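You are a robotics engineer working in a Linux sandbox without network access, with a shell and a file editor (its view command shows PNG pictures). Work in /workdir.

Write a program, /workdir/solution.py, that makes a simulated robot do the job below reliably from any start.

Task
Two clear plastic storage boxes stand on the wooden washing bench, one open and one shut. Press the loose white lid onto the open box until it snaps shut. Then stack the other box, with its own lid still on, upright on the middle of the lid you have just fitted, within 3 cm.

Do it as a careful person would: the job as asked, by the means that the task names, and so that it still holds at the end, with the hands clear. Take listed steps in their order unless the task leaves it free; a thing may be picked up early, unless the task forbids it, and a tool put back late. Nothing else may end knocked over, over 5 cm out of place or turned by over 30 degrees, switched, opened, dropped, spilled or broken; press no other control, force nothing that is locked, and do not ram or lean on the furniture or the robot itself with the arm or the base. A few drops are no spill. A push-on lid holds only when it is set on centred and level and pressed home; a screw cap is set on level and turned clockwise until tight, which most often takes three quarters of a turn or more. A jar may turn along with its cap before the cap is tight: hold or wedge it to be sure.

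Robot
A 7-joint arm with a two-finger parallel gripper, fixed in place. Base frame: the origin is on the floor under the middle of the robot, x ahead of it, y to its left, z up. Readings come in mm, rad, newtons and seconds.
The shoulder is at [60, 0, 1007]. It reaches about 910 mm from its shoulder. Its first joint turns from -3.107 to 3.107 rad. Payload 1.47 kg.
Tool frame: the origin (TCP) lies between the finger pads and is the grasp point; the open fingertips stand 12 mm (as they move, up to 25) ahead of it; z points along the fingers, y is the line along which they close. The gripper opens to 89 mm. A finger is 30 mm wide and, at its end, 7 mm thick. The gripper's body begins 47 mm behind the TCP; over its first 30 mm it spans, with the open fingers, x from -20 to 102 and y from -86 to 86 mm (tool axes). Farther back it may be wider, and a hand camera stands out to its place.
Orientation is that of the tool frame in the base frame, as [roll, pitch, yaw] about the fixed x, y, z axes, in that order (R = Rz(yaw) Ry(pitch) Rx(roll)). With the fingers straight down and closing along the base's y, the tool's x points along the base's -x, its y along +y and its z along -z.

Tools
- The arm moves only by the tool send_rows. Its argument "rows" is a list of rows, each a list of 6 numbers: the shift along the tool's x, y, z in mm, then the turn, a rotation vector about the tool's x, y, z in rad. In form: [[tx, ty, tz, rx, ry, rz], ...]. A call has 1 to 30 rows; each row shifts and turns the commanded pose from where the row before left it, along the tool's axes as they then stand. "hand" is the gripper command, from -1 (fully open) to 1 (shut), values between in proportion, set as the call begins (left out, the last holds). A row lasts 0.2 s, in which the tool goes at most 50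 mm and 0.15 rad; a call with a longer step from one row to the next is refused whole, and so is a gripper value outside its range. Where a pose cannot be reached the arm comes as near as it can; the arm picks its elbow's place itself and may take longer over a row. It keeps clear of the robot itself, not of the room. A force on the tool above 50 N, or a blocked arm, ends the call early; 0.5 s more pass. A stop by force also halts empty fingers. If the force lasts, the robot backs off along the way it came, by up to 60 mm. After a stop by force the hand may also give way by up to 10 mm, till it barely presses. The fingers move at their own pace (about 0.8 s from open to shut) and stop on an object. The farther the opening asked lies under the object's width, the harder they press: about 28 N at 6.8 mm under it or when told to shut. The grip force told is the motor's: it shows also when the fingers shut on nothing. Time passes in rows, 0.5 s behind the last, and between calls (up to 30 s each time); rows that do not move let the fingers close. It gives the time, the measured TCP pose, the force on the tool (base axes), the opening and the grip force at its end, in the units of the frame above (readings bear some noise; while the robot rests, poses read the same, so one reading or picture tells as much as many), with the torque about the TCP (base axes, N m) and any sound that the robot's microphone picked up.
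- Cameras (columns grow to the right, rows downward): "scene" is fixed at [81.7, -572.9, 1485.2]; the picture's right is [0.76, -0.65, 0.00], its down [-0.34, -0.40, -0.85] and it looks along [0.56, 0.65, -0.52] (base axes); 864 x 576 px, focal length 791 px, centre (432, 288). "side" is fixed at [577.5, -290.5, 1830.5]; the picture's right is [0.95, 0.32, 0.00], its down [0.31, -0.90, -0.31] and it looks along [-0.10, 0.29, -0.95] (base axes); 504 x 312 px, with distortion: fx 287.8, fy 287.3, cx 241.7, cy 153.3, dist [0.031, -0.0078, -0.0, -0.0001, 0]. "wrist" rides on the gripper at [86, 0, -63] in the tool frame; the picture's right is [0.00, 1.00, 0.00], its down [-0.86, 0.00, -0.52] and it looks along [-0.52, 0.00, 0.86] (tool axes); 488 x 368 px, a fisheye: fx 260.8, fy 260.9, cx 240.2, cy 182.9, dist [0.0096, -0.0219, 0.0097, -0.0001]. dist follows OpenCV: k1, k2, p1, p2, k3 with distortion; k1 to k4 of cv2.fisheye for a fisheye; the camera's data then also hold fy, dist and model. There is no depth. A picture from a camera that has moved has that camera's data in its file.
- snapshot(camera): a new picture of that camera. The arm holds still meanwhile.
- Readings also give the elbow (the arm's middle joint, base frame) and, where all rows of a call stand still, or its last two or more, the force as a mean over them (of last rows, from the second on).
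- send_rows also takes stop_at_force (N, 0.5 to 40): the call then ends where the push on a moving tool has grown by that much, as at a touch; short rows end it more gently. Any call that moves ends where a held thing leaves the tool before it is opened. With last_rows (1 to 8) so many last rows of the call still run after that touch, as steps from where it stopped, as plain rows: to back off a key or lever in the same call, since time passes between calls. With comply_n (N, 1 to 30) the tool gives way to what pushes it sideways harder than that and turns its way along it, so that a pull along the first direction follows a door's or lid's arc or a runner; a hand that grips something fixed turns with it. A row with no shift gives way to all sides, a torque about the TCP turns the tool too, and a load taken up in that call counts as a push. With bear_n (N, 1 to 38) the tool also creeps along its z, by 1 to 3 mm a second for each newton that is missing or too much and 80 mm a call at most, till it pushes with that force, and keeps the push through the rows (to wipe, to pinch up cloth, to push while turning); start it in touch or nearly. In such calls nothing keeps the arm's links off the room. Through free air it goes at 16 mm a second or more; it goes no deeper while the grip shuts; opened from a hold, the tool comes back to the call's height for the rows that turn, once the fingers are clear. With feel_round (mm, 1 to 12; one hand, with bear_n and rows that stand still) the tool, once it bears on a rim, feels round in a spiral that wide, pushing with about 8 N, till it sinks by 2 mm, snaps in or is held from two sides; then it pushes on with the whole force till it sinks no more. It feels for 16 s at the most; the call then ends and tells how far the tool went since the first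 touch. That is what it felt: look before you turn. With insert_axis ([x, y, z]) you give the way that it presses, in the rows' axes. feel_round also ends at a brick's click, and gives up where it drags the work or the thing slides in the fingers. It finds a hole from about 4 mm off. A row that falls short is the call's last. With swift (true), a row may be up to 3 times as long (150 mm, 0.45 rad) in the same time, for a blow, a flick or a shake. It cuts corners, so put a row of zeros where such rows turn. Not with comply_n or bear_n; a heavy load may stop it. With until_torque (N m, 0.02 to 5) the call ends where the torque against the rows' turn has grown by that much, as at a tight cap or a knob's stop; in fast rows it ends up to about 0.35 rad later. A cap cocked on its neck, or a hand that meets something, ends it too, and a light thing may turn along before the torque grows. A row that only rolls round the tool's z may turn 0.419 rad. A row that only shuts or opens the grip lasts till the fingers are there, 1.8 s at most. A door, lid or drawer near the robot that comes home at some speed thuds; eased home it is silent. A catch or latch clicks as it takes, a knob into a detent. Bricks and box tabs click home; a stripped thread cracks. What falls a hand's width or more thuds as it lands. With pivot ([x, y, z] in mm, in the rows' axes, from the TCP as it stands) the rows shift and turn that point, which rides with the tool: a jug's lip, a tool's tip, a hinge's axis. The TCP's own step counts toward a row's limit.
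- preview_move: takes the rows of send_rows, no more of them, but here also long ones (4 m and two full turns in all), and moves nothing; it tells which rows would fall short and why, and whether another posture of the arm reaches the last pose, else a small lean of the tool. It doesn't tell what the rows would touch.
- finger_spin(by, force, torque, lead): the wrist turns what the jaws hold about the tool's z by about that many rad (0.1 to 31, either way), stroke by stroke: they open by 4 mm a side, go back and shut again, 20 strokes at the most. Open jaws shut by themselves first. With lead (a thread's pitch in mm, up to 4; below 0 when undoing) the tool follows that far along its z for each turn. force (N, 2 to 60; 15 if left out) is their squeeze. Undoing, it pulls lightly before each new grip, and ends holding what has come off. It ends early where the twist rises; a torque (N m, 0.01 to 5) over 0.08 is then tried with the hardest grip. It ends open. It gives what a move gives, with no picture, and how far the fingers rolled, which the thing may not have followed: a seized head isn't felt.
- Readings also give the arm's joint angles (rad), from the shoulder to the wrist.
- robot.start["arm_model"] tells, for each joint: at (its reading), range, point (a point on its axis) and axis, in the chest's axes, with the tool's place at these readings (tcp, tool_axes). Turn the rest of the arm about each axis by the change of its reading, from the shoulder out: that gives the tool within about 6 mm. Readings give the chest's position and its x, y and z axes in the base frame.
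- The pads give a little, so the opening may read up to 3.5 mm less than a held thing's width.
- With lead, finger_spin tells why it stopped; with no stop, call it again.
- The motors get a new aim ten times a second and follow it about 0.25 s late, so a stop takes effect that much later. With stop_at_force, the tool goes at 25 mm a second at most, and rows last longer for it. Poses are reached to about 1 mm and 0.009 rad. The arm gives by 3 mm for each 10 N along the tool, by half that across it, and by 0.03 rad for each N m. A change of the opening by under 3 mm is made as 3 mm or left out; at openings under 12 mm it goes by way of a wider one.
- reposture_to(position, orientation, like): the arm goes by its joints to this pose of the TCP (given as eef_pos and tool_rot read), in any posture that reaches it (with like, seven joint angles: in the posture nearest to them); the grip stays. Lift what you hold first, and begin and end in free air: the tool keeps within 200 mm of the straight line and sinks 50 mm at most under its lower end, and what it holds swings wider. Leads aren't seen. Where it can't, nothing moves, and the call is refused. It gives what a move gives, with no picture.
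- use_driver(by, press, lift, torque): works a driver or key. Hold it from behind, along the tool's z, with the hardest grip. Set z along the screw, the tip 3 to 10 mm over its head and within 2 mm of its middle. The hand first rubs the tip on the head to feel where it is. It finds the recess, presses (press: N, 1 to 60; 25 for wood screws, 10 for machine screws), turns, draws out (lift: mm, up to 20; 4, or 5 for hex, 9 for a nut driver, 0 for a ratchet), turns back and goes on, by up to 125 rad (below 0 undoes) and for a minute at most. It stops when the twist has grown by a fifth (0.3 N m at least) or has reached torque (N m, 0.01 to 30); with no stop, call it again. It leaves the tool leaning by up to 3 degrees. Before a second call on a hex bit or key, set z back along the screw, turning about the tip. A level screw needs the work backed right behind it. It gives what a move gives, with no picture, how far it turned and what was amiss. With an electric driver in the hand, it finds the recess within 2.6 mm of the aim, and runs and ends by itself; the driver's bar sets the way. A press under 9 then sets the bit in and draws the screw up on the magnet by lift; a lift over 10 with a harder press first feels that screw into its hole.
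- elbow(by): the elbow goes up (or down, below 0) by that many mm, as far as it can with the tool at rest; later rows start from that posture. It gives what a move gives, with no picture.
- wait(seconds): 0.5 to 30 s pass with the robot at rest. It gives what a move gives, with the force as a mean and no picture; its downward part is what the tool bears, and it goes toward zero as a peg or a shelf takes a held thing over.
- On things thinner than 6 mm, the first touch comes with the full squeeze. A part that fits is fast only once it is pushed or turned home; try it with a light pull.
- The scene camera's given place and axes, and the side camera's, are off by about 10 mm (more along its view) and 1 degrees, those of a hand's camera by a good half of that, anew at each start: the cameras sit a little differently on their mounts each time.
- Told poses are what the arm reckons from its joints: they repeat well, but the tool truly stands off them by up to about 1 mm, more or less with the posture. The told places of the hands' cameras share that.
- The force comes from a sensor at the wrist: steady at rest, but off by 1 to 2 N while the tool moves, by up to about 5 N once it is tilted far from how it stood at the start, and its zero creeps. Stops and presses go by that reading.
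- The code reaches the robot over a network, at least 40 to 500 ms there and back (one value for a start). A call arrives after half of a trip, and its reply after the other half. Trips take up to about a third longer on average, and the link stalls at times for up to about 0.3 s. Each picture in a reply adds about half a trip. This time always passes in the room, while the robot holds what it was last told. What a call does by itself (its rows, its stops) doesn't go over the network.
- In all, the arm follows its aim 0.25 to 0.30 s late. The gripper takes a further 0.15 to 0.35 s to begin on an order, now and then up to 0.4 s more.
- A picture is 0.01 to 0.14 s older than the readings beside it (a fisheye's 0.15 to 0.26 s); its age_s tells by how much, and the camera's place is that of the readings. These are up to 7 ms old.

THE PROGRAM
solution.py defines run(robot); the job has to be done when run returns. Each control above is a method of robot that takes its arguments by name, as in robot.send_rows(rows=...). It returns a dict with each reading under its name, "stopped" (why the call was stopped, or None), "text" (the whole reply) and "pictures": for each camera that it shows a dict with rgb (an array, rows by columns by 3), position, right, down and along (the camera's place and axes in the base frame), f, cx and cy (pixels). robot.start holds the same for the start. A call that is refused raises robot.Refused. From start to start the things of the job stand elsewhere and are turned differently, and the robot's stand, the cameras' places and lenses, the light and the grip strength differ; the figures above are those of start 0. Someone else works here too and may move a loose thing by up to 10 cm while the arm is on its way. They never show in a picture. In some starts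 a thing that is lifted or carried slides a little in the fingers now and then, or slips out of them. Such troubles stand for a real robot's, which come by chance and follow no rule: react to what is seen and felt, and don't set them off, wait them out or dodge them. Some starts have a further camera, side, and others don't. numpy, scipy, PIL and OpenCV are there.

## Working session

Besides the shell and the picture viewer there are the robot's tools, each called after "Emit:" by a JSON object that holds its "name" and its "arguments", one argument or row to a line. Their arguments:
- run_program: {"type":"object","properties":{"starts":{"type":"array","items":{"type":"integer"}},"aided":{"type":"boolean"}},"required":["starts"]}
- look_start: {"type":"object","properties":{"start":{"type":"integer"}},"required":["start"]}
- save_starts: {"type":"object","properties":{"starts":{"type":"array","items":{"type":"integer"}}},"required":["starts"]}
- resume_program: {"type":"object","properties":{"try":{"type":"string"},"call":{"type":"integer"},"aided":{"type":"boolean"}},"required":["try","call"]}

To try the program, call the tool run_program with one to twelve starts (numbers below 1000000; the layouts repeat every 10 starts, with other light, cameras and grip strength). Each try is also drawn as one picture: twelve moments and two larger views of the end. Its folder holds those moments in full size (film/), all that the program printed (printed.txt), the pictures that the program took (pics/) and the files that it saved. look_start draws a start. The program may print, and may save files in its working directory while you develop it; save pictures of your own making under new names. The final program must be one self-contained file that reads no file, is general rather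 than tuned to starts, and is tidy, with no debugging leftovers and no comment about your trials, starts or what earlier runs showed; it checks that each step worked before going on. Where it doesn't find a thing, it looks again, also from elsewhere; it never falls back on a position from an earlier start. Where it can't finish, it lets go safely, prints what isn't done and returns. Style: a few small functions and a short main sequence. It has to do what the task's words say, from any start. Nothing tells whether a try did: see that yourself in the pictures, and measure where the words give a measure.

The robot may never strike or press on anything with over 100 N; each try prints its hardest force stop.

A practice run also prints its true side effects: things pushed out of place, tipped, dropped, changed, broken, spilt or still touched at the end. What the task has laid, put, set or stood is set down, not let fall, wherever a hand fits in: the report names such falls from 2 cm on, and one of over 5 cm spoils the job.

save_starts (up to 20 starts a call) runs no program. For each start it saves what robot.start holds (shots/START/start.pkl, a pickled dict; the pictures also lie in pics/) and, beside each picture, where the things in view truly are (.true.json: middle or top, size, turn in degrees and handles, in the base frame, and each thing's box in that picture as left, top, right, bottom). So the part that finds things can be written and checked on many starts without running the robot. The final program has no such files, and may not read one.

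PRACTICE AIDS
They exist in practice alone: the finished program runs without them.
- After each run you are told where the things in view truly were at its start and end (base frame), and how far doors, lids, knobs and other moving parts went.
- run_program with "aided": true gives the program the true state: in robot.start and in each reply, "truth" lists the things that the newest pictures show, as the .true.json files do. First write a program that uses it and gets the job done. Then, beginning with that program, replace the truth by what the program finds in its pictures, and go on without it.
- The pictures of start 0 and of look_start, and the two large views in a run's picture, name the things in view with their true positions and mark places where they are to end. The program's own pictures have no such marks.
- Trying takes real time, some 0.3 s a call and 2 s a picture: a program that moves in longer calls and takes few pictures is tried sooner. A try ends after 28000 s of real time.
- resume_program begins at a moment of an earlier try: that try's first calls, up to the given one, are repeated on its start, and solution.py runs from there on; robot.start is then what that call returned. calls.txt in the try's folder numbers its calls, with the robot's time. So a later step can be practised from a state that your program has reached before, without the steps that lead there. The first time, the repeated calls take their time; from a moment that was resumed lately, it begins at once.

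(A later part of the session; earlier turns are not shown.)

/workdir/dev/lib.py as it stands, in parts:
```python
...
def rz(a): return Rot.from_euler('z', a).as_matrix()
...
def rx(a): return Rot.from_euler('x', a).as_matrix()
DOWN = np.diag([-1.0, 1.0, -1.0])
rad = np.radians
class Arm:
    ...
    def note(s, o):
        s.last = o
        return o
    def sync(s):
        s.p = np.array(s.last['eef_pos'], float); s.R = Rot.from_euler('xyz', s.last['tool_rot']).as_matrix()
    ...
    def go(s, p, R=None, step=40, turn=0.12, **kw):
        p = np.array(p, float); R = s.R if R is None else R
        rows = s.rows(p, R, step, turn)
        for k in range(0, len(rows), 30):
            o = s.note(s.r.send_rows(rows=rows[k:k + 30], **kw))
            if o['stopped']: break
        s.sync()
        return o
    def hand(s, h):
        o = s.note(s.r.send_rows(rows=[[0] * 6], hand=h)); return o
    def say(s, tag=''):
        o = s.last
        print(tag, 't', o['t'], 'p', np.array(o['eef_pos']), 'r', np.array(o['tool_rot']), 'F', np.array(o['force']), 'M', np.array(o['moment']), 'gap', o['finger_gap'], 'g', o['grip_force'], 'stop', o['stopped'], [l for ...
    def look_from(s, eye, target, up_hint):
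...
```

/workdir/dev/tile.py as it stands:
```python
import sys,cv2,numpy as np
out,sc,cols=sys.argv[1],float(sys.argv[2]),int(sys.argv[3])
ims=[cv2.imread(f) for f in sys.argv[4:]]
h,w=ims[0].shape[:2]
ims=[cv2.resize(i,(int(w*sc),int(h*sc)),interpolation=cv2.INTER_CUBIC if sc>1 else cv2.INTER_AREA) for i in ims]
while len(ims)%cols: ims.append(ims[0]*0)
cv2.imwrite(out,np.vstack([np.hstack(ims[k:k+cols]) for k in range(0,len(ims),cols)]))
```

View /workdir/dev/t.png

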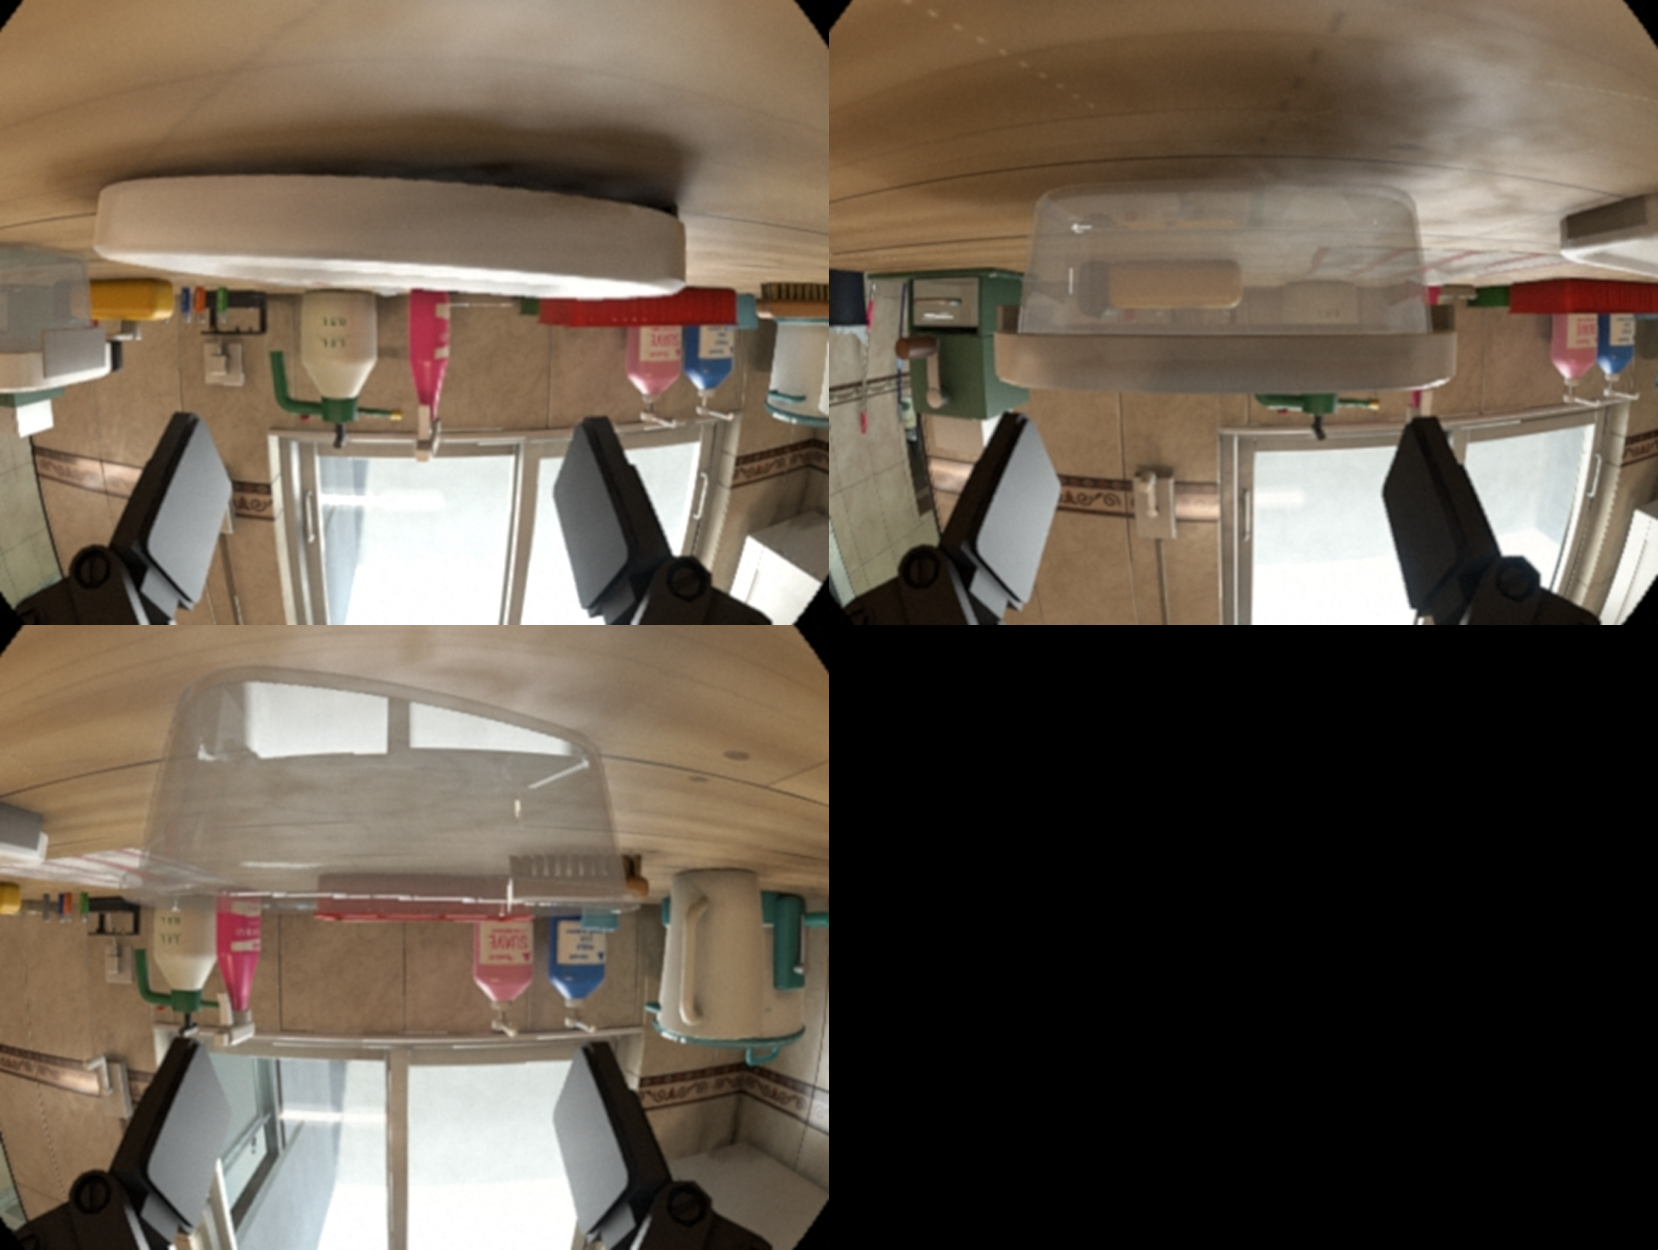

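```bash
cd /workdir; cat >> dev/lib.py <<'E'
def gap(g): return float(1 - 2 * g / 88.8)
def tr(o, names=('lid', 'food box')):
    print('    ', [(t['name'][0], t['centre'], t['yaw'], t['tilt']) for t in o['truth'] if t['name'] in names])
E
sed -i "s/'stop', o\['stopped'\],/'stop', (o['stopped'] or '')[:40],/" dev/lib.py
cat > dev/e1.py <<'E'
def run(robot):
    a = Arm(robot)
    # lid: long axis y, +y end up
    T=rx(rad(3)); G=rz(rad(90))@DOWN
    c=np.array([610,-30,863.]); off=np.array([-42.5,0,4.5+24.8])
    a.go(c+T@off+[0,0,40],T@G,hand=gap(30)); a.say('above')
    a.go(c+T@off+[0,0,6],T@G)
    o=a.go(c+T@off+[0,0,-4],T@G,step=1,stop_at_force=1.0); a.say('touch'); tr(o)
    o=a.hand(1); a.say('shut'); tr(o); print(o['text'])
    o=a.go(a.p+[0,0,20],T@G); a.say('lift'); tr(o)
    o=a.go(a.p+[0,0,55],G); a.say('lift'); tr(o)
    o=robot.wait(seconds=1); print(o['force'],o['moment'])
    robot.snapshot(camera='wrist'); robot.snapshot(camera='scene')
    Y=rz(rad(-21)); b=np.array([588,264,909.5])
    o=a.go(b+Y@off+[0,0,25],Y@G); a.say('over'); tr(o)
    o=a.go(b+Y@off+[0,0,22],Y@G); a.say('over'); tr(o)
    robot.snapshot(camera='wrist')
    o=a.go(b+Y@off+[0,0,-3],Y@G,step=1,stop_at_force=2); a.say('set'); tr(o)
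    robot.snapshot(camera='wrist'); robot.snapshot(camera='scene')
    o=a.hand(gap(30)); a.say('open'); tr(o)
    o=a.go(a.p+[0,0,20]); a.say('up'); tr(o)
    o=a.go(b+[0,0,50],Y@G,hand=1); a.say('mid'); tr(o)
    o=a.go(b+[0,0,20],Y@G,step=1,stop_at_force=2); a.say('touch'); tr(o)
    for k in range(10):
        o=a.note(robot.send_rows(rows=[[0,0,1,0,0,0]])); a.say('press'); tr(o)
    print(o['text'])
    a.sync(); o=a.go(b+[0,0,100],Y@G); tr(o)
    robot.snapshot(camera='wrist'); robot.snapshot(camera='scene')
E
cat dev/lib.py dev/e1.py > solution.py
```

```text
(no output)
```

Emit:
{"name": "run_program", "arguments": {
  "starts": [0],
  "aided": true
}}

```text
start 0: the program ran to its end; ended at 40 s after 32 calls; force stops 0; side effects: none; picture: runs/004_start0/film.png
truly, at the start (base frame, mm): food box middle [588.0, 264.0, 880.0], turned -111.0 degrees; food box middle [649.0, -270.0, 880.0], turned -90.0 degrees; lid middle [610.0, -30.0, 863.0], turned -90.0 degrees; lid middle [649.0, -270.0, 909.0], turned -90.0 degrees
truly, at the end (base frame, mm): food box middle [588.0, 264.0, 880.0], turned -111.0 degrees; food box middle [649.0, -270.0, 880.0], turned -90.0 degrees; lid middle [588.0, 264.0, 911.0], turned -111.0 degrees; scrubbing brush middle [820.0, 420.0, 869.0], turned -70.0 degrees; clothes peg middle [966.0, 246.0, 859.0], turned -91.0 degrees; peg jaw middle [967.0, 353.0, 859.0], turned to -0.0 degrees (shut 0.0, open 20.0); peg jaw middle [980.0, 239.0, 859.0], turned to -0.0 degrees (shut 0.0, open 20.0); water pitcher middle [836.0, 590.0, 935.0], turned -125.0 degrees; clothes peg middle [990.0, 240.0, 859.0], turned -92.0 degrees; peg jaw middle [1009.0, 242.0, 859.0], turned to -0.0 degrees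 (shut 0.0, open 20.0)
truly, parts that move: torch crank turns from 0 (shut) to 360 (open) degrees: 0 at the start, 0 to 0 on the way, 0 at the end; torch switch slides from 0 (shut) to 8 (open) mm: 0 at the start, 0 to 0 on the way, 0 at the end; peg jaw turns from 0 (shut) to 20 (open) degrees: -0 at the start, -0 to -0 on the way, -0 at the end; peg jaw turns from 0 (shut) to 20 (open) degrees: -0 at the start, -0 to -0 on the way, -0 at the end; peg jaw turns from 0 (shut) to 20 (open) degrees: -0 at the start, -0 to -0 on the way, -0 at the end; peg jaw turns from 0 (shut) to 20 (open) degrees: -0 at the start, -0 to -0 on the way, -0 at the end; peg jaw turns from 0 (shut) to 20 (open) degrees: -0 at the start, -0 to -0 on the way, -0 at the end
[ 0.6 -0.6  5.4] M [0.01 0.02 0.02] gap 0.0 g 22.0 stop  []
     [('f', [588.0, 264.0, 880.0], -111.0, 0), ('f', [649.0, -270.0, 880.0], -90.0, 0), ('l', [588.0, 264.0, 911.0], -111.0, 0)]
press t 33.2 p [588.5 263.5 939.3] r [-3.14  0.   -1.94] F [-1.2 -0.2  6.9] M [0.03 0.06 0.  ] gap 0.0 g 21.9 stop  []
     [('f', [588.0, 264.0, 880.0], -111.0, 0), ('f', [649.0, -270.0, 880.0], -90.0, 0), ('l', [588.0, 264.0, 911.0], -111.0, 0)]
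press t 34.1 p [588.6 263.5 939.2] r [-3.14  0.   -1.94] F [-0.7 -0.9  8.3] M [0.02 0.02 0.  ] gap 0.0 g 22.3 stop  []
     [('f', [588.0, 264.0, 880.0], -111.0, 0), ('f', [649.0, -270.0, 880.0], -90.0, 0), ('l', [588.0, 264.0, 911.0], -111.0, 0)]
press t 35.0 p [588.6 263.5 939.2] r [-3.14  0.   -1.94] F [-1.3 -0.9  9.9] M [ 0.    0.04 -0.01] gap 0.0 g 21.9 stop  []
     [('f', [588.0, 264.0, 880.0], -111.0, 0), ('f', [649.0, -270.0, 880.0], -90.0, 0), ('l', [588.0, 264.0, 910.0], -111.0, 0)]
press t 35.9 p [588.7 263.5 939.1] r [-3.14  0.   -1.94] F [-1.9 -0.9 11.4] M [-0.01  0.06 -0.03] gap 0.0 g 21.6 stop  []
     [('f', [588.0, 264.0, 880.0], -111.0, 0), ('f', [649.0, -270.0, 880.0], -90.0, 0), ('l', [588.0, 264.0, 910.0], -111.0, 0)]
press t 36.8 p [588.7 263.4 939.1] r [-3.14  0.   -1.94] F [-2.6 -0.9 12.9] M [-0.02  0.08 -0.06] gap 0.0 g 22.2 stop  []
     [('f', [588.0, 264.0, 880.0], -111.0, 0), ('f', [649.0, -270.0, 880.0], -90.0, 0), ('l', [588.0, 264.0, 910.0], -111.0, 0)]
press t 37.6 p [588.8 263.4 939. ] r [-3.14  0.   -1.94] F [-3.3 -1.  14.5] M [-0.02  0.07 -0.05] gap 0.0 g 22.1 stop  []
     [('f', [588.0, 264.0, 880.0], -111.0, 0), ('f', [649.0, -270.0, 880.0], -90.0, 0), ('l', [588.0, 264.0, 910.0], -111.0, 0)]
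press t 38.5 p [588.8 263.4 939. ] r [-3.14  0.   -1.94] F [-4.1 -1.  15.9] M [-0.04  0.07 -0.05] gap 0.0 g 22.2 stop  []
     [('f', [588.0, 264.0, 880.0], -111.0, 0), ('f', [649.0, -270.0, 880.0], -90.0, 0), ('l', [589.0, 264.0, 910.0], -111.0, 0)]
t: 38.5
eef_pos: [588.8, 263.4, 939.0]
tool_rot: [-3.138, 0.002, -1.942]
force: [-4.1, -1.0, 15.9]
moment: [-0.04, 0.07, -0.05]
finger_gap: 0.0
grip_force: 22.2
joint angles: [-1.806, -0.887, 1.808, 1.499, 0.866, 1.429, 1.915]
elbow: [164.1, 217.0, 1182.0]
joints allow a turn about the tool's z of: [1.222, -5.411]
chest position: [-0.3, -0.0, 1007.2]
chest axes: [[1.0, 0.0, 0.0004], [0.0, 1.0, 0.0002], [-0.0004, -0.0002, 1.0]]
     [('f', [588.0, 264.0, 880.0], -111.0, 0), ('f', [649.0, -270.0, 880.0], -90.0, 0), ('l', [588.0, 264.0, 911.0], -111.0, 0)]
```

```bash
cd /workdir; d=$(ls -d runs/*|tail -1); cat $d/printed.txt | sed "s/('f', \[649.0, -270.0, 880.0\], -90.0, 0), //; s/, ('l', \[649.0, -270.0, 909.0\], -90.0, 0)//" | cut -c1-220 | head -60
```

```text
above t 3.5 p [567.6 -30.9 931.9] r [-3.14  0.05 -1.57] F [ 0.  -0.2  0.2] M [0.   0.01 0.01] gap 29.9 g 0.0 stop  []
touch t 6.5 p [567.6 -31.9 893.3] r [ 3.14  0.06 -1.57] F [-0.2  0.   0.2] M [-0.02 -0.04  0.  ] gap 29.9 g 0.0 stop stopped in row 8: the force on the tool  []
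     [('f', [588.0, 264.0, 880.0], -111.0, 0), ('l', [610.0, -31.0, 863.0], -90.0, 3)]
shut t 8.0 p [567.6 -31.8 893.5] r [ 3.14  0.06 -1.57] F [0.1 0.1 0.6] M [-0.03 -0.03  0.02] gap 12.0 g 28.3 stop  []
     [('f', [588.0, 264.0, 880.0], -111.0, 0), ('l', [610.0, -30.0, 863.0], -90.0, 3)]
t: 8.0
eef_pos: [567.6, -31.8, 893.5]
tool_rot: [3.138, 0.058, -1.569]
force: [0.1, 0.1, 0.6]
mean force: [0.03, 0.02, 0.43]
moment: [-0.03, -0.03, 0.02]
finger_gap: 12.0
grip_force: 28.3
joint angles: [-2.101, -0.614, 1.831, 1.951, 0.721, 1.147, 0.995]
elbow: [195.1, 130.1, 1239.1]
joints allow a turn about the tool's z of: [2.269, -4.363]
chest position: [0.1, 0.1, 1007.2]
chest axes: [[1.0, 0.0, 0.0], [0.0, 1.0, 0.0], [0.0, 0.0, 1.0]]
lift t 8.9 p [566.8 -31.2 913.4] r [ 3.14  0.04 -1.57] F [ 0.   0.4 -0.5] M [-0.06 -0.01  0.01] gap 12.0 g 28.0 stop  []
     [('f', [588.0, 264.0, 880.0], -111.0, 0), ('l', [610.0, -30.0, 883.0], -90.0, 3)]
lift t 10.0 p [567.1 -31.8 968.1] r [-3.14  0.   -1.57] F [-0.1  0.  -0.3] M [-0.01 -0.01  0.  ] gap 12.0 g 28.2 stop  []
     [('f', [588.0, 264.0, 880.0], -111.0, 0), ('l', [610.0, -32.0, 939.0], -90.0, 0)]
[-0.2, 0.0, -0.3] [0.0, -0.03, 0.0]
over t 14.5 p [549.7 279.4 964.2] r [-3.14 -0.   -1.94] F [ 0.5 -0.7  0. ] M [0.08 0.07 0.  ] gap 12.0 g 28.1 stop  []
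     [('f', [588.0, 264.0, 880.0], -111.0, 0), ('l', [589.0, 263.0, 934.0], -111.0, 0)]
over t 15.3 p [548.2 279.7 961.2] r [ 3.14  0.   -1.94] F [ 0.2 -0.1 -0.1] M [0.01 0.03 0.01] gap 12.0 g 27.7 stop  []
     [('f', [588.0, 264.0, 880.0], -111.0, 0), ('l', [587.0, 264.0, 931.0], -111.0, 0)]
set t 20.8 p [548.7 279.8 940.6] r [-3.14  0.   -1.93] F [ 0.1 -0.3  0.5] M [0.04 0.02 0.01] gap 12.0 g 27.6 stop stopped in row 23: the force on the tool []
     [('f', [588.0, 264.0, 880.0], -111.0, 0), ('l', [588.0, 264.0, 911.0], -111.0, 0)]
open t 22.6 p [548.7 279.9 940.6] r [-3.14  0.   -1.93] F [ 0.  -0.1 -0.1] M [ 0.02 -0.01  0.  ] gap 29.9 g 0.0 stop  []
     [('f', [588.0, 264.0, 880.0], -111.0, 0), ('l', [588.0, 264.0, 911.0], -111.0, 0)]
up t 23.5 p [548.6 279.6 960.8] r [-3.14  0.   -1.93] F [-0.3  0.3  0.1] M [-0.04 -0.05  0.  ] gap 29.9 g 0.0 stop  []
     [('f', [588.0, 264.0, 880.0], -111.0, 0), ('l', [588.0, 264.0, 911.0], -111.0, 0)]
mid t 24.7 p [588.2 263.8 958.8] r [ 3.14 -0.   -1.94] F [-0.1  0.1  0. ] M [-0.03 -0.01  0.01] gap 0.0 g 22.6 stop  []
     [('f', [588.0, 264.0, 880.0], -111.0, 0), ('l', [588.0, 264.0, 911.0], -111.0, 0)]
touch t 29.7 p [588.3 263.5 939.5] r [-3.14 -0.   -1.94] F [ 0.1 -0.3  0.5] M [ 0.04 -0.03  0.01] gap 0.0 g 22.1 stop stopped in row 22: the force on the tool []
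     [('f', [588.0, 264.0, 880.0], -111.0, 0), ('l', [588.0, 264.0, 911.0], -111.0, 0)]
press t 30.6 p [588.3 263.5 939.4] r [-3.14  0.   -1.94] F [ 0.1 -0.3  1.9] M [0.05 0.02 0.01] gap 0.0 g 22.7 stop  []
     [('f', [588.0, 264.0, 880.0], -111.0, 0), ('l', [588.0, 264.0, 911.0], -111.0, 0)]
press t 31.5 p [588.3 263.5 939.4] r [-3.14  0.   -1.94] F [-0.4 -0.2  4. ] M [0.03 0.02 0.01] gap 0.0 g 21.9 stop  []
     [('f', [588.0, 264.0, 880.0], -111.0, 0), ('l', [588.0, 264.0, 911.0], -111.0, 0)]
press t 32.4 p [588.3 263.5 939.3] r [-3.14  0.   -1.94] F [ 0.6 -0.6  5.4] M [0.01 0.02 0.02] gap 0.0 g 22.0 stop  []
     [('f', [588.0, 264.0, 880.0], -111.0, 0), ('l', [588.0, 264.0, 911.0], -111.0, 0)]
press t 33.2 p [588.5 263.5 939.3] r [-3.14  0.   -1.94] F [-1.2 -0.2  6.9] M [0.03 0.06 0.  ] gap 0.0 g 21.9 stop  []
     [('f', [588.0, 264.0, 880.0], -111.0, 0), ('l', [588.0, 264.0, 911.0], -111.0, 0)]
press t 34.1 p [588.6 263.5 939.2] r [-3.14  0.   -1.94] F [-0.7 -0.9  8.3] M [0.02 0.02 0.  ] gap 0.0 g 22.3 stop  []
     [('f', [588.0, 264.0, 880.0], -111.0, 0), ('l', [588.0, 264.0, 911.0], -111.0, 0)]
press t 35.0 p [588.6 263.5 939.2] r [-3.14  0.   -1.94] F [-1.3 -0.9  9.9] M [ 0.    0.04 -0.01] gap 0.0 g 21.9 stop  []
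     [('f', [588.0, 264.0, 880.0], -111.0, 0), ('l', [588.0, 264.0, 910.0], -111.0, 0)]
press t 35.9 p [588.7 263.5 939.1] r [-3.14  0.   -1.94] F [-1.9 -0.9 11.4] M [-0.01  0.06 -0.03] gap 0.0 g 21.6 stop  []
     [('f', [588.0, 264.0, 880.0], -111.0, 0), ('l', [588.0, 264.0, 910.0], -111.0, 0)]
press t 36.8 p [588.7 263.4 939.1] r [-3.14  0.   -1.94] F [-2.6 -0.9 12.9] M [-0.02  0.08 -0.06] gap 0.0 g 22.2 stop  []
     [('f', [588.0, 264.0, 880.0], -111.0, 0), ('l', [588.0, 264.0, 910.0], -111.0, 0)]
press t 37.6 p [588.8 263.4 939. ] r [-3.14  0.   -1.94] F [-3.3 -1.  14.5] M [-0.02  0.07 -0.05] gap 0.0 g 22.1 stop  []
     [('f', [588.0, 264.0, 880.0], -111.0, 0), ('l', [588.0, 264.0, 910.0], -111.0, 0)]
press t 38.5 p [588.8 263.4 939. ] r [-3.14  0.   -1.94] F [-4.1 -1.  15.9] M [-0.04  0.07 -0.05] gap 0.0 g 22.2 stop  []
     [('f', [588.0, 264.0, 880.0], -111.0, 0), ('l', [589.0, 264.0, 910.0], -111.0, 0)]
t: 38.5
eef_pos: [588.8, 263.4, 939.0]
tool_rot: [-3.138, 0.002, -1.942]
```

```bash
cd /workdir; cat > dev/e1.py <<'E'
def run(robot):
    a = Arm(robot)
    G=rz(rad(90))@DOWN; off=np.array([-42.5,0,4.5+24.8])
    Y=rz(rad(-21)); b=np.array([588,264,909.5])
    o=a.go(b+[0,0,20],Y@G,step=2,stop_at_force=2); a.say('touch'); tr(o)
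    for f in (15,20,25,30,35):
        o=a.note(robot.send_rows(rows=[[0]*6]*8,bear_n=f)); a.say(f'bear {f}'); tr(o)
        print([l for l in o['text'].split('\n') if l.split(':')[0] not in ('t','eef_pos','tool_rot','force','moment','finger_gap','grip_force','joint angles','elbow','chest position','chest axes')], [k for k in o])
    a.sync(); o=a.go(b+[0,0,45],Y@G); tr(o)
    o=a.go(b+[0,0,20],Y@G,step=2,stop_at_force=2); a.say('touch'); tr(o)
    o=a.go(b+[0,0,100],Y@G); tr(o)
    robot.snapshot(camera='wrist')
    c=np.array([649,-270,909.4])
    a.go(c+off+[0,0,60],G,hand=gap(30)); a.say('above')
    a.go(c+off+[0,0,6],G)
    o=a.go(c+off+[0,0,-4],G,step=1,stop_at_force=1.0); a.say('touch'); tr(o)
    o=a.hand(1); a.say('shut'); tr(o)
    o=a.go(a.p+[0,0,10],G); a.say('lift'); tr(o)
    o=a.go(a.p+[0,0,70],G); a.say('lift'); tr(o)
    o=a.note(robot.wait(seconds=1)); a.say(); print(o['mean force'])
    robot.snapshot(camera='wrist'); robot.snapshot(camera='scene')
    o=a.go(b+Y@off+[0,0,80],Y@G); a.say('over'); tr(o)
    o=a.go(b+Y@off+[0,0,50],Y@G,step=1,stop_at_force=2); a.say('set'); tr(o)
    o=a.hand(gap(30)); a.say('open'); tr(o)
    o=a.go(a.p+[0,0,60]); a.say('up'); tr(o)
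    robot.snapshot(camera='wrist'); tr(robot.snapshot(camera='scene'))
E
cat dev/lib.py dev/e1.py > solution.py; tail -5 runs/004_start0/calls.txt
```

```text
28 37.6 s send_rows
29 38.5 s send_rows
30 39.6 s send_rows
31 39.8 s snapshot
32 40.0 s snapshot
```

Emit:
{"name": "resume_program", "arguments": {
  "try": "004_start0",
  "call": 32,
  "aided": true
}}

```text
start 0: the program ran to its end; ended at 88 s after 26 calls; force stops 0; side effects: none; picture: runs/005_start0/film.png
truly, at the start (base frame, mm): food box middle [588.0, 264.0, 880.0], turned -111.0 degrees; food box middle [649.0, -270.0, 880.0], turned -90.0 degrees; lid middle [610.0, -30.0, 863.0], turned -90.0 degrees; lid middle [649.0, -270.0, 909.0], turned -90.0 degrees
truly, at the end (base frame, mm): food box middle [588.0, 264.0, 880.0], turned -110.0 degrees; food box middle [588.0, 263.0, 946.0], turned -111.0 degrees; lid middle [588.0, 264.0, 909.0], turned -111.0 degrees; lid middle [588.0, 264.0, 975.0], turned -111.0 degrees; scrubbing brush middle [820.0, 420.0, 869.0], turned -70.0 degrees
truly, parts that move: torch crank turns from 0 (shut) to 360 (open) degrees: 0 at the start, 0 to 0 on the way, 0 at the end; torch switch slides from 0 (shut) to 8 (open) mm: 0 at the start, 0 to 0 on the way, 0 at the end; peg jaw turns from 0 (shut) to 20 (open) degrees: -0 at the start, -0 to -0 on the way, -0 at the end; peg jaw turns from 0 (shut) to 20 (open) degrees: -0 at the start, -0 to -0 on the way, -0 at the end; peg jaw turns from 0 (shut) to 20 (open) degrees: -0 at the start, -0 to -0 on the way, -0 at the end; peg jaw turns from 0 (shut) to 20 (open) degrees: -0 at the start, -0 to -0 on the way, -0 at the end; peg jaw turns from 0 (shut) to 20 (open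) degrees: -0 at the start, -0 to -0 on the way, -0 at the end; peg jaw turns from 0 (shut) to 20 (open) degrees: -0 at the start, -0 to -0 on the way, -0 at the end
], -90.0, 0), ('l', [589.0, 264.0, 909.0], -111.0, 0), ('l', [649.0, -270.0, 909.0], -90.0, 0)]
shut t 72.5 p [ 606.2 -270.7  939.1] r [-3.13  0.01 -1.57] F [ 0.5 -0.1  0.7] M [ 0.02 -0.05 -0.01] gap 12.0 g 28.6 stop  []
     [('f', [589.0, 264.0, 880.0], -111.0, 0), ('f', [650.0, -270.0, 880.0], -90.0, 0), ('l', [589.0, 264.0, 909.0], -111.0, 0), ('l', [650.0, -270.0, 909.0], -90.0, 0)]
lift t 73.4 p [ 605.5 -270.9  948.8] r [-3.14  0.01 -1.57] F [-0.1 -0.4 -1.4] M [0.06 0.05 0.  ] gap 12.0 g 28.0 stop  []
     [('f', [589.0, 264.0, 880.0], -111.0, 0), ('f', [649.0, -271.0, 890.0], -90.0, 0), ('l', [589.0, 264.0, 909.0], -111.0, 0), ('l', [649.0, -271.0, 919.0], -90.0, 0)]
lift t 74.6 p [ 606.  -270.2 1018.9] r [-3.14  0.   -1.56] F [-0.1 -0.3 -0.9] M [ 0.01  0.01 -0.01] gap 12.0 g 27.7 stop  []
     [('f', [589.0, 264.0, 880.0], -111.0, 0), ('f', [649.0, -270.0, 960.0], -90.0, 0), ('l', [589.0, 264.0, 909.0], -111.0, 0), ('l', [649.0, -270.0, 989.0], -90.0, 0)]
 t 76.3 p [ 606.  -270.3 1018.6] r [-3.14 -0.   -1.57] F [ 0.1 -0.1 -1.1] M [0.02 0.05 0.  ] gap 12.0 g 27.7 stop  []
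[-0.08, -0.21, -1.15]
over t 81.0 p [ 549.6  279.  1017.6] r [ 3.14  0.   -1.94] F [ 0.  -0.1 -1.2] M [0.04 0.05 0.  ] gap 12.0 g 27.4 stop  []
     [('f', [589.0, 264.0, 880.0], -111.0, 0), ('f', [589.0, 264.0, 958.0], -111.0, 1), ('l', [589.0, 264.0, 909.0], -111.0, 0), ('l', [589.0, 264.0, 987.0], -111.0, 1)]
set t 84.2 p [ 549.7  278.7 1007.1] r [ 3.14  0.   -1.94] F [-0.2  0.3  0.1] M [-0.05 -0.01  0.02] gap 12.0 g 28.3 stop stopped in row 12: the force on the tool []
     [('f', [589.0, 264.0, 880.0], -111.0, 0), ('f', [589.0, 263.0, 948.0], -111.0, 1), ('l', [589.0, 264.0, 909.0], -111.0, 0), ('l', [589.0, 264.0, 977.0], -111.0, 1)]
open t 86.5 p [ 549.7  278.6 1007.2] r [ 3.14  0.   -1.94] F [-0.2 -0.2 -0.2] M [ 0.03 -0.03  0.01] gap 29.9 g 0.0 stop  []
     [('f', [588.0, 264.0, 880.0], -110.0, 0), ('f', [588.0, 263.0, 946.0], -111.0, 2), ('l', [588.0, 264.0, 909.0], -111.0, 0), ('l', [588.0, 264.0, 975.0], -111.0, 2)]
up t 87.5 p [ 549.   278.8 1067.4] r [ 3.14  0.   -1.94] F [-0.1 -0.2 -0.7] M [ 0.03 -0.02  0.01] gap 29.9 g 0.0 stop  []
     [('f', [588.0, 264.0, 880.0], -110.0, 0), ('f', [588.0, 263.0, 946.0], -111.0, 2), ('l', [588.0, 264.0, 909.0], -111.0, 0), ('l', [588.0, 264.0, 975.0], -111.0, 2)]
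     [('f', [588.0, 264.0, 880.0], -110.0, 0), ('f', [588.0, 263.0, 946.0], -111.0, 2), ('l', [588.0, 264.0, 909.0], -111.0, 0), ('l', [588.0, 264.0, 975.0], -111.0, 2)]
```

```bash
cd /workdir; d=$(ls -d runs/*|tail -1); grep -v "^  " $d/printed.txt | cut -c1-330 | head -16; python3 dev/tile.py dev/t.png 1.3 3 $(ls runs/004*/pics/*wrist.png | tail -n 4) $(ls $d/pics/*wrist.png | tail -n 2)
```

```text
touch t 48.0 p [587.5 264.3 939.5] r [ 3.14 -0.   -1.93] F [ 0.  -0.1  0.5] M [0.01 0.02 0.  ] gap 0.0 g 22.2 stop stopped in row 2: the force on the tool  []
bear 15 t 50.2 p [588.3 264.4 939. ] r [-3.14  0.   -1.94] F [-2.   0.1 14.8] M [-0.02  0.05  0.04] gap 0.0 g 22.4 stop  []
['mean force: [-2.02, -0.14, 13.09]', "joints allow a turn about the tool's z of: [1.222, -5.411]"] ['stopped', 'text', 't', 'eef_pos', 'tool_rot', 'force', 'mean force', 'moment', 'finger_gap', 'grip_force', 'joint angles', 'elbow', "joints allow a turn about the tool's z of", 'chest position', 'chest axes', 'truth', 'pictures'
bear 20 t 52.5 p [588.4 264.4 938.9] r [-3.14  0.   -1.94] F [-4.2  0.  19.7] M [-0.03  0.12  0.03] gap 0.0 g 22.4 stop  []
['mean force: [-4.25, -0.09, 19.36]', "joints allow a turn about the tool's z of: [1.222, -5.411]"] ['stopped', 'text', 't', 'eef_pos', 'tool_rot', 'force', 'mean force', 'moment', 'finger_gap', 'grip_force', 'joint angles', 'elbow', "joints allow a turn about the tool's z of", 'chest position', 'chest axes', 'truth', 'pictures'
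bear 25 t 54.8 p [588.5 264.3 938.8] r [-3.14  0.   -1.94] F [-6.8 -0.3 25.8] M [-0.05  0.19  0.03] gap 0.0 g 21.7 stop  []
['mean force: [-6.38, -0.31, 24.61]', "joints allow a turn about the tool's z of: [1.222, -5.411]"] ['stopped', 'text', 't', 'eef_pos', 'tool_rot', 'force', 'mean force', 'moment', 'finger_gap', 'grip_force', 'joint angles', 'elbow', "joints allow a turn about the tool's z of", 'chest position', 'chest axes', 'truth', 'pictures'
bear 30 t 57.1 p [588.5 264.  937.9] r [-3.14  0.   -1.94] F [-7.8 -0.3 29.2] M [-0.09  0.21  0.01] gap 0.0 g 21.3 stop  ['heard: snap']
['mean force: [-7.86, -0.32, 28.86]', "joints allow a turn about the tool's z of: [1.222, -5.411]", 'heard: snap'] ['stopped', 'text', 't', 'eef_pos', 'tool_rot', 'force', 'mean force', 'moment', 'finger_gap', 'grip_force', 'joint angles', 'elbow', "joints allow a turn about the tool's z of", 'chest position', 'chest axes', 'hea
bear 35 t 59.4 p [588.6 264.1 937.8] r [-3.13  0.01 -1.94] F [-8.6 -1.  35. ] M [-0.15  0.24  0.03] gap 0.0 g 21.6 stop  []
['mean force: [-8.56, -1.06, 34.27]', "joints allow a turn about the tool's z of: [1.222, -5.411]"] ['stopped', 'text', 't', 'eef_pos', 'tool_rot', 'force', 'mean force', 'moment', 'finger_gap', 'grip_force', 'joint angles', 'elbow', "joints allow a turn about the tool's z of", 'chest position', 'chest axes', 'truth', 'pictures'
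touch t 61.5 p [587.8 264.6 938.3] r [-3.14 -0.   -1.94] F [ 0.5 -0.6  1.1] M [ 0.05 -0.03  0.01] gap 0.0 g 21.6 stop stopped in row 3: the force on the tool  []
above t 67.0 p [ 606.5 -267.   997.9] r [ 3.13  0.   -1.57] F [-0.3 -0.1  0. ] M [ 0.01 -0.04  0.  ] gap 29.9 g 0.1 stop  []
touch t 71.1 p [ 605.8 -271.   938.7] r [ 3.14 -0.   -1.57] F [-0.1 -0.3  0.5] M [ 0.04 -0.02  0.  ] gap 29.9 g 0.0 stop stopped in row 7: the force on the tool  []
shut t 72.5 p [ 606.2 -270.7  939.1] r [-3.13  0.01 -1.57] F [ 0.5 -0.1  0.7] M [ 0.02 -0.05 -0.01] gap 12.0 g 28.6 stop  []
lift t 73.4 p [ 605.5 -270.9  948.8] r [-3.14  0.01 -1.57] F [-0.1 -0.4 -1.4] M [0.06 0.05 0.  ] gap 12.0 g 28.0 stop  []
```

View /workdir/dev/t.png

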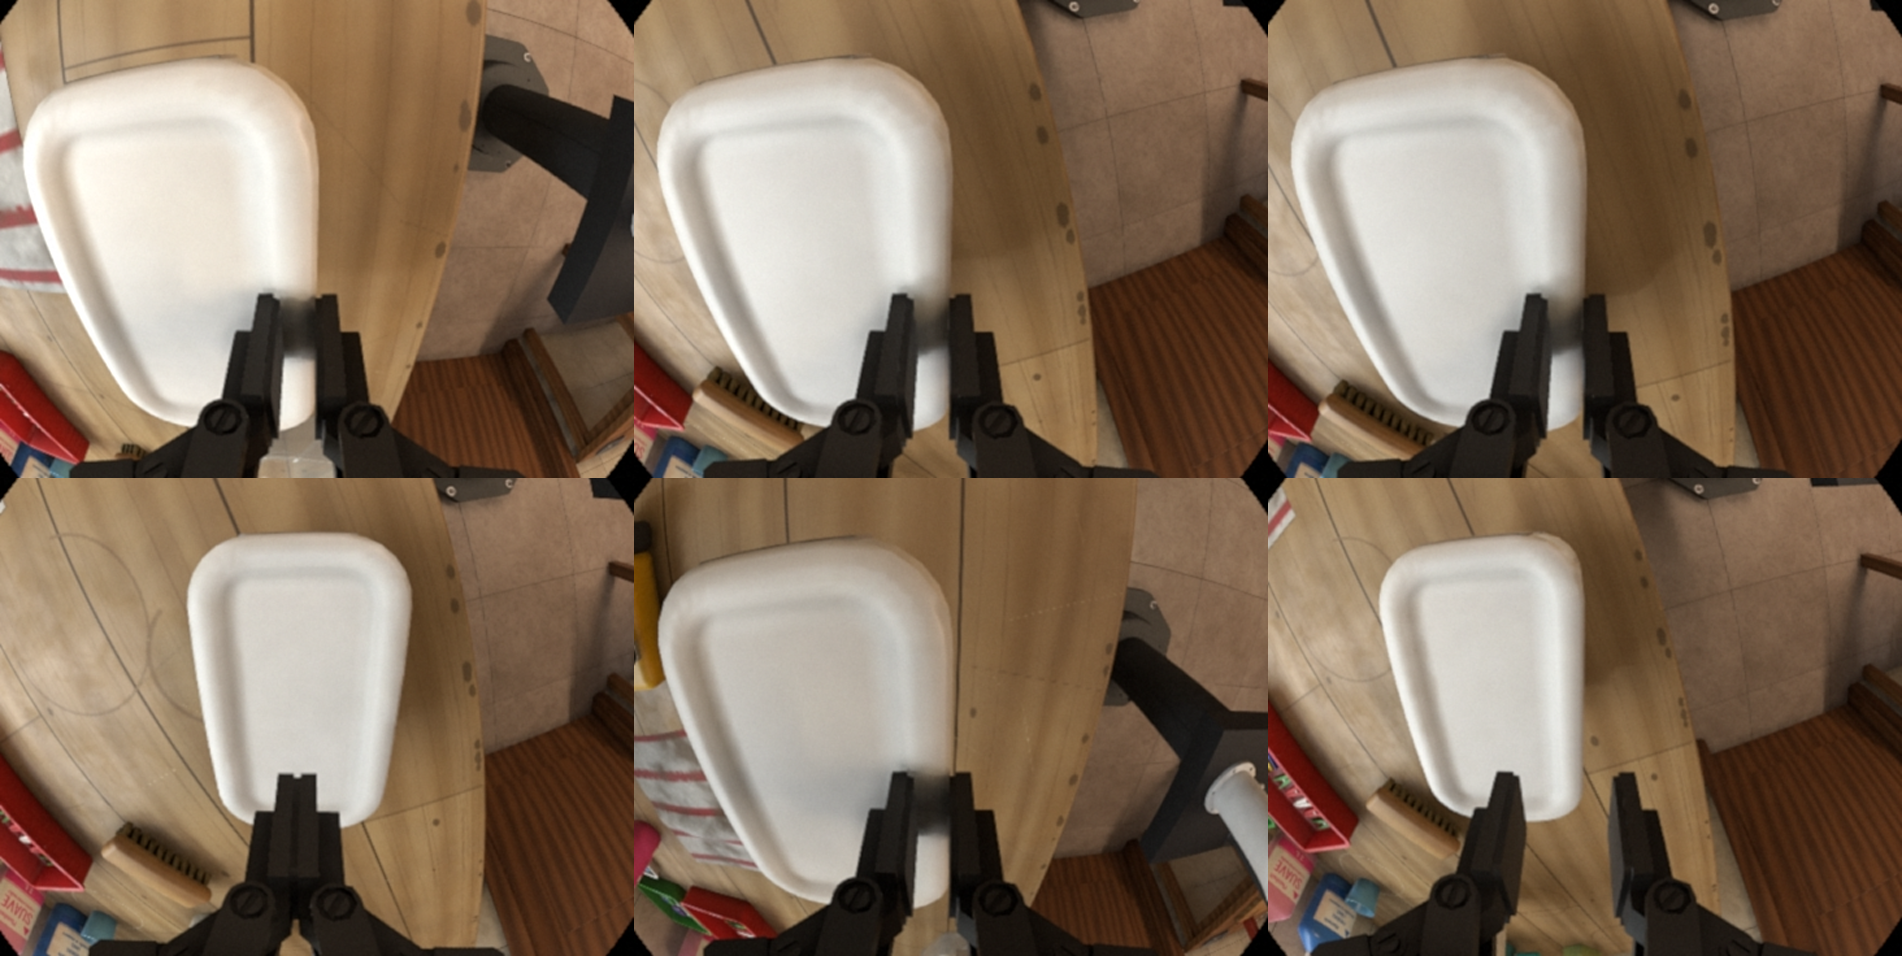

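```bash
cd /workdir; head -14 runs/004_start0/calls.txt | tr '\n' ';'; cat > dev/e1.py <<'E'
def run(robot):
    a = Arm(robot)
    G=rz(rad(90))@DOWN; off=np.array([-42.5,0,4.5+24.8])
    Y0=rz(rad(-21)); b=np.array([588,264,909.5]); lo=np.array([0,1.5,0])
    for (dw,dl,dy) in ((0,0,0),(1,0,0),(2,0,0),(3,0,0),(-1,0,0),(-2,0,0),(-3,0,0),(0,1,0),(0,2,0),(0,3,0),(0,-1,0),(0,-2,0),(0,-3,0),(0,0,1),(0,0,2),(0,0,-1),(0,0,-2),(0,0,3),(5,0,0),(0,5,0),(0,-5,0)):
        Y=Y0@rz(rad(dy)); p=b+Y0@np.array([dw,dl,0])+Y@(off+lo)
        a.go(p+[0,0,26],Y@G); o=a.go(p+[0,0,24],Y@G)
        o=a.go(p+[0,0,-3],Y@G,step=2,stop_at_force=2)
        T=[(t['centre'],t['yaw'],t['tilt']) for t in o['truth'] if t['name'] in('lid','food box') and t['centre'][1]>100]
        print((dw,dl,dy),'dp',Y0.T@(a.p-p),o['force'],o['moment'],o['finger_gap'],T)
        o=a.go(p+[0,0,26],Y@G)
    a.go([567,-30,965],G); a.go([567,-30,900],G); a.go([567,-30,885],G,step=1,stop_at_force=2); a.hand(gap(30)); a.go([567,-30,980],G)
    p=b+Y0@np.array([-41,0,15])
    a.go(p+[0,0,50],Y0@G); a.go(p,Y0@G); a.hand(1); a.say(); a.go(p+[0,0,5]); a.go(p+[70,-60,5],G); a.go(p+[70,-60,-5],step=1,stop_at_force=2); a.hand(gap(30)); a.go(a.p+[0,0,80])
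E
cat dev/lib.py dev/e1.py > solution.py
```

```text
1 3.5 s send_rows;2 4.3 s send_rows;3 6.5 s send_rows;4 8.0 s send_rows;5 8.9 s send_rows;6 10.0 s send_rows;7 11.7 s wait;8 11.8 s snapshot;9 12.1 s snapshot;10 14.5 s send_rows;11 15.3 s send_rows;12 15.5 s snapshot;13 20.8 s send_rows;14 21.0 s snapshot;
```

Emit:
{"name": "resume_program", "arguments": {
  "try": "004_start0",
  "call": 10,
  "aided": true
}}

```text
start 0: the program ran to its end; ended at 148 s after 97 calls; force stops 0; side effects: none; picture: runs/006_start0/film.png
truly, at the start (base frame, mm): food box middle [588.0, 264.0, 880.0], turned -111.0 degrees; food box middle [649.0, -270.0, 880.0], turned -90.0 degrees; lid middle [610.0, -30.0, 863.0], turned -90.0 degrees; lid middle [649.0, -270.0, 909.0], turned -90.0 degrees
truly, at the end (base frame, mm): food box middle [664.0, 221.0, 880.0], turned -90.0 degrees; food box middle [649.0, -270.0, 880.0], turned -90.0 degrees; lid middle [798.0, 224.0, 860.0], turned -91.0 degrees; scrubbing brush middle [820.0, 420.0, 869.0], turned -70.0 degrees; clothes peg middle [966.0, 246.0, 859.0], turned -91.0 degrees; peg jaw middle [980.0, 239.0, 859.0], turned to -0.0 degrees (shut 0.0, open 20.0); clothes peg middle [990.0, 240.0, 859.0], turned -92.0 degrees; peg jaw middle [967.0, 353.0, 859.0], turned to -0.0 degrees (shut 0.0, open 20.0); peg jaw middle [1009.0, 242.0, 859.0], turned to -0.0 degrees (shut 0.0, open 20.0); clothes peg middle [1018.0, 242.0, 859.0], turned -99.0 degrees; linen napkin middle [890.0, -70.0, 851.0], its own corners [[751.0, 46.0, 851.0], [775.0, -209.0, 851.0], [1028.0, -183.0, 851.0], [1003.0, 67.0, 851.0]], 98% lying open; peg basket middle [1015.0, 290.0, 875.0], turned -90.0 degrees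; clothes peg middle [1027.0, 294.0, 859.0], turned -180.0 degrees; clothes peg middle [1031.0, 241.0, 859.0], turned 80.0 degrees; peg jaw middle [1032.0, 187.0, 859.0], turned to -0.0 degrees (shut 0.0, open 20.0); clothes peg middle [1033.0, 177.0, 859.0], turned 180.0 degrees
truly, parts that move: torch crank turns from 0 (shut) to 360 (open) degrees: 0 at the start, 0 to 0 on the way, 0 at the end; torch switch slides from 0 (shut) to 8 (open) mm: 0 at the start, 0 to 0 on the way, 0 at the end; peg jaw turns from 0 (shut) to 20 (open) degrees: -0 at the start, -0 to -0 on the way, -0 at the end; peg jaw turns from 0 (shut) to 20 (open) degrees: -0 at the start, -0 to -0 on the way, -0 at the end; peg jaw turns from 0 (shut) to 20 (open) degrees: -0 at the start, -0 to -0 on the way, -0 at the end; peg jaw turns from 0 (shut) to 20 (open) degrees: -0 at the start, -0 to -0 on the way, -0 at the end; peg jaw turns from 0 (shut) to 20 (open) degrees: -0 at the start, -0 to -0 on the way, -0 at the end
-111.0, 1)]
(-2, 0, 0) dp [-0.23  0.61  8.9 ] [0.0, -0.2, 0.2] [-0.04, 0.03, 0.0] 12.0 [([587.0, 264.0, 880.0], -111.0, 0), ([586.0, 266.0, 919.0], -111.0, 1)]
(-3, 0, 0) dp [-0.04 -0.34  9.1 ] [-0.4, -0.2, 0.2] [0.0, -0.05, 0.01] 12.0 [([587.0, 264.0, 880.0], -111.0, 0), ([585.0, 265.0, 919.0], -111.0, 1)]
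(0, 1, 0) dp [ 0.69  0.09 10.2 ] [-0.3, -0.6, 0.5] [0.09, 0.0, 0.02] 12.0 [([587.0, 264.0, 880.0], -111.0, 0), ([589.0, 265.0, 920.0], -111.0, 1)]
(0, 2, 0) dp [ 0.06 -0.08  9.9 ] [-0.3, -0.3, 0.3] [0.04, -0.02, 0.01] 12.0 [([587.0, 264.0, 880.0], -111.0, 0), ([589.0, 267.0, 919.0], -111.0, 1)]
(0, 3, 0) dp [ 0.44 -0.4  10.  ] [-0.2, -0.3, 0.0] [0.04, -0.01, 0.01] 12.0 [([587.0, 264.0, 880.0], -111.0, 0), ([589.0, 267.0, 919.0], -111.0, 0)]
(0, -1, 0) dp [ 0.17  0.39 10.1 ] [-0.6, -0.3, 0.8] [0.06, -0.03, 0.02] 12.0 [([588.0, 264.0, 880.0], -110.0, 0), ([588.0, 264.0, 919.0], -111.0, 1)]
(0, -2, 0) dp [-0.88 -0.62  9.4 ] [-0.1, -0.2, 0.0] [0.06, -0.01, 0.01] 12.0 [([587.0, 263.0, 880.0], -111.0, 0), ([586.0, 263.0, 919.0], -111.0, 0)]
(0, -3, 0) dp [-0.21  0.31  9.6 ] [-0.1, -0.2, -0.5] [0.03, 0.0, 0.0] 12.0 [([587.0, 263.0, 880.0], -111.0, 0), ([587.0, 263.0, 919.0], -111.0, 1)]
(0, 0, 1) dp [ 0.66  0.31 13.  ] [-0.5, -0.3, 2.8] [-0.02, -0.01, 0.01] 0.0 [([587.0, 263.0, 880.0], -111.0, 0), ([592.0, 265.0, 919.0], -109.0, 0)]
(0, 0, 2) dp [ 0.2   0.02 13.  ] [-1.1, -0.5, 3.0] [0.07, -0.03, 0.01] 0.0 [([587.0, 263.0, 880.0], -111.0, 0), ([594.0, 265.0, 919.0], -109.0, 0)]
(0, 0, -1) dp [ 0.81  0.51 13.1 ] [-0.2, -0.1, 0.7] [0.0, 0.0, 0.01] 0.0 [([587.0, 263.0, 880.0], -111.0, 0), ([597.0, 266.0, 919.0], -108.0, 0)]
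(0, 0, -2) dp [ 1.01 -0.03 13.1 ] [-0.4, -0.3, 0.4] [0.02, -0.01, 0.01] 0.0 [([587.0, 263.0, 880.0], -111.0, 0), ([600.0, 267.0, 919.0], -107.0, 0)]
(0, 0, 3) dp [-0.23  0.49  5.1 ] [-0.1, -0.3, 0.3] [0.0, 0.0, 0.0] 0.0 [([587.0, 263.0, 880.0], -111.0, 0), ([607.0, 269.0, 919.0], -106.0, 0)]
(5, 0, 0) dp [-0.7   1.19 -3.6 ] [-0.1, 0.1, 0.3] [-0.02, -0.01, 0.01] 0.0 [([587.0, 263.0, 880.0], -111.0, 0), ([609.0, 267.0, 928.0], -109.0, 23)]
(0, 5, 0) dp [-0.05 -0.02 -2.8 ] [-0.1, 0.1, -0.1] [-0.01, -0.01, 0.01] 0.0 [([587.0, 263.0, 880.0], -111.0, 0), ([615.0, 264.0, 916.0], -111.0, 13)]
(0, -5, 0) dp [ 0.56 -0.82 -3.6 ] [0.0, -0.1, -0.3] [0.02, 0.01, 0.0] 0.0 [([587.0, 263.0, 880.0], -111.0, 0), ([615.0, 264.0, 916.0], -111.0, 13)]
 t 142.1 p [550.1 279.4 925.2] r [-3.14  0.01 -1.93] F [0.  0.1 0. ] M [ 0.   -0.08  0.02] gap 7.6 g 27.9 stop  []
```

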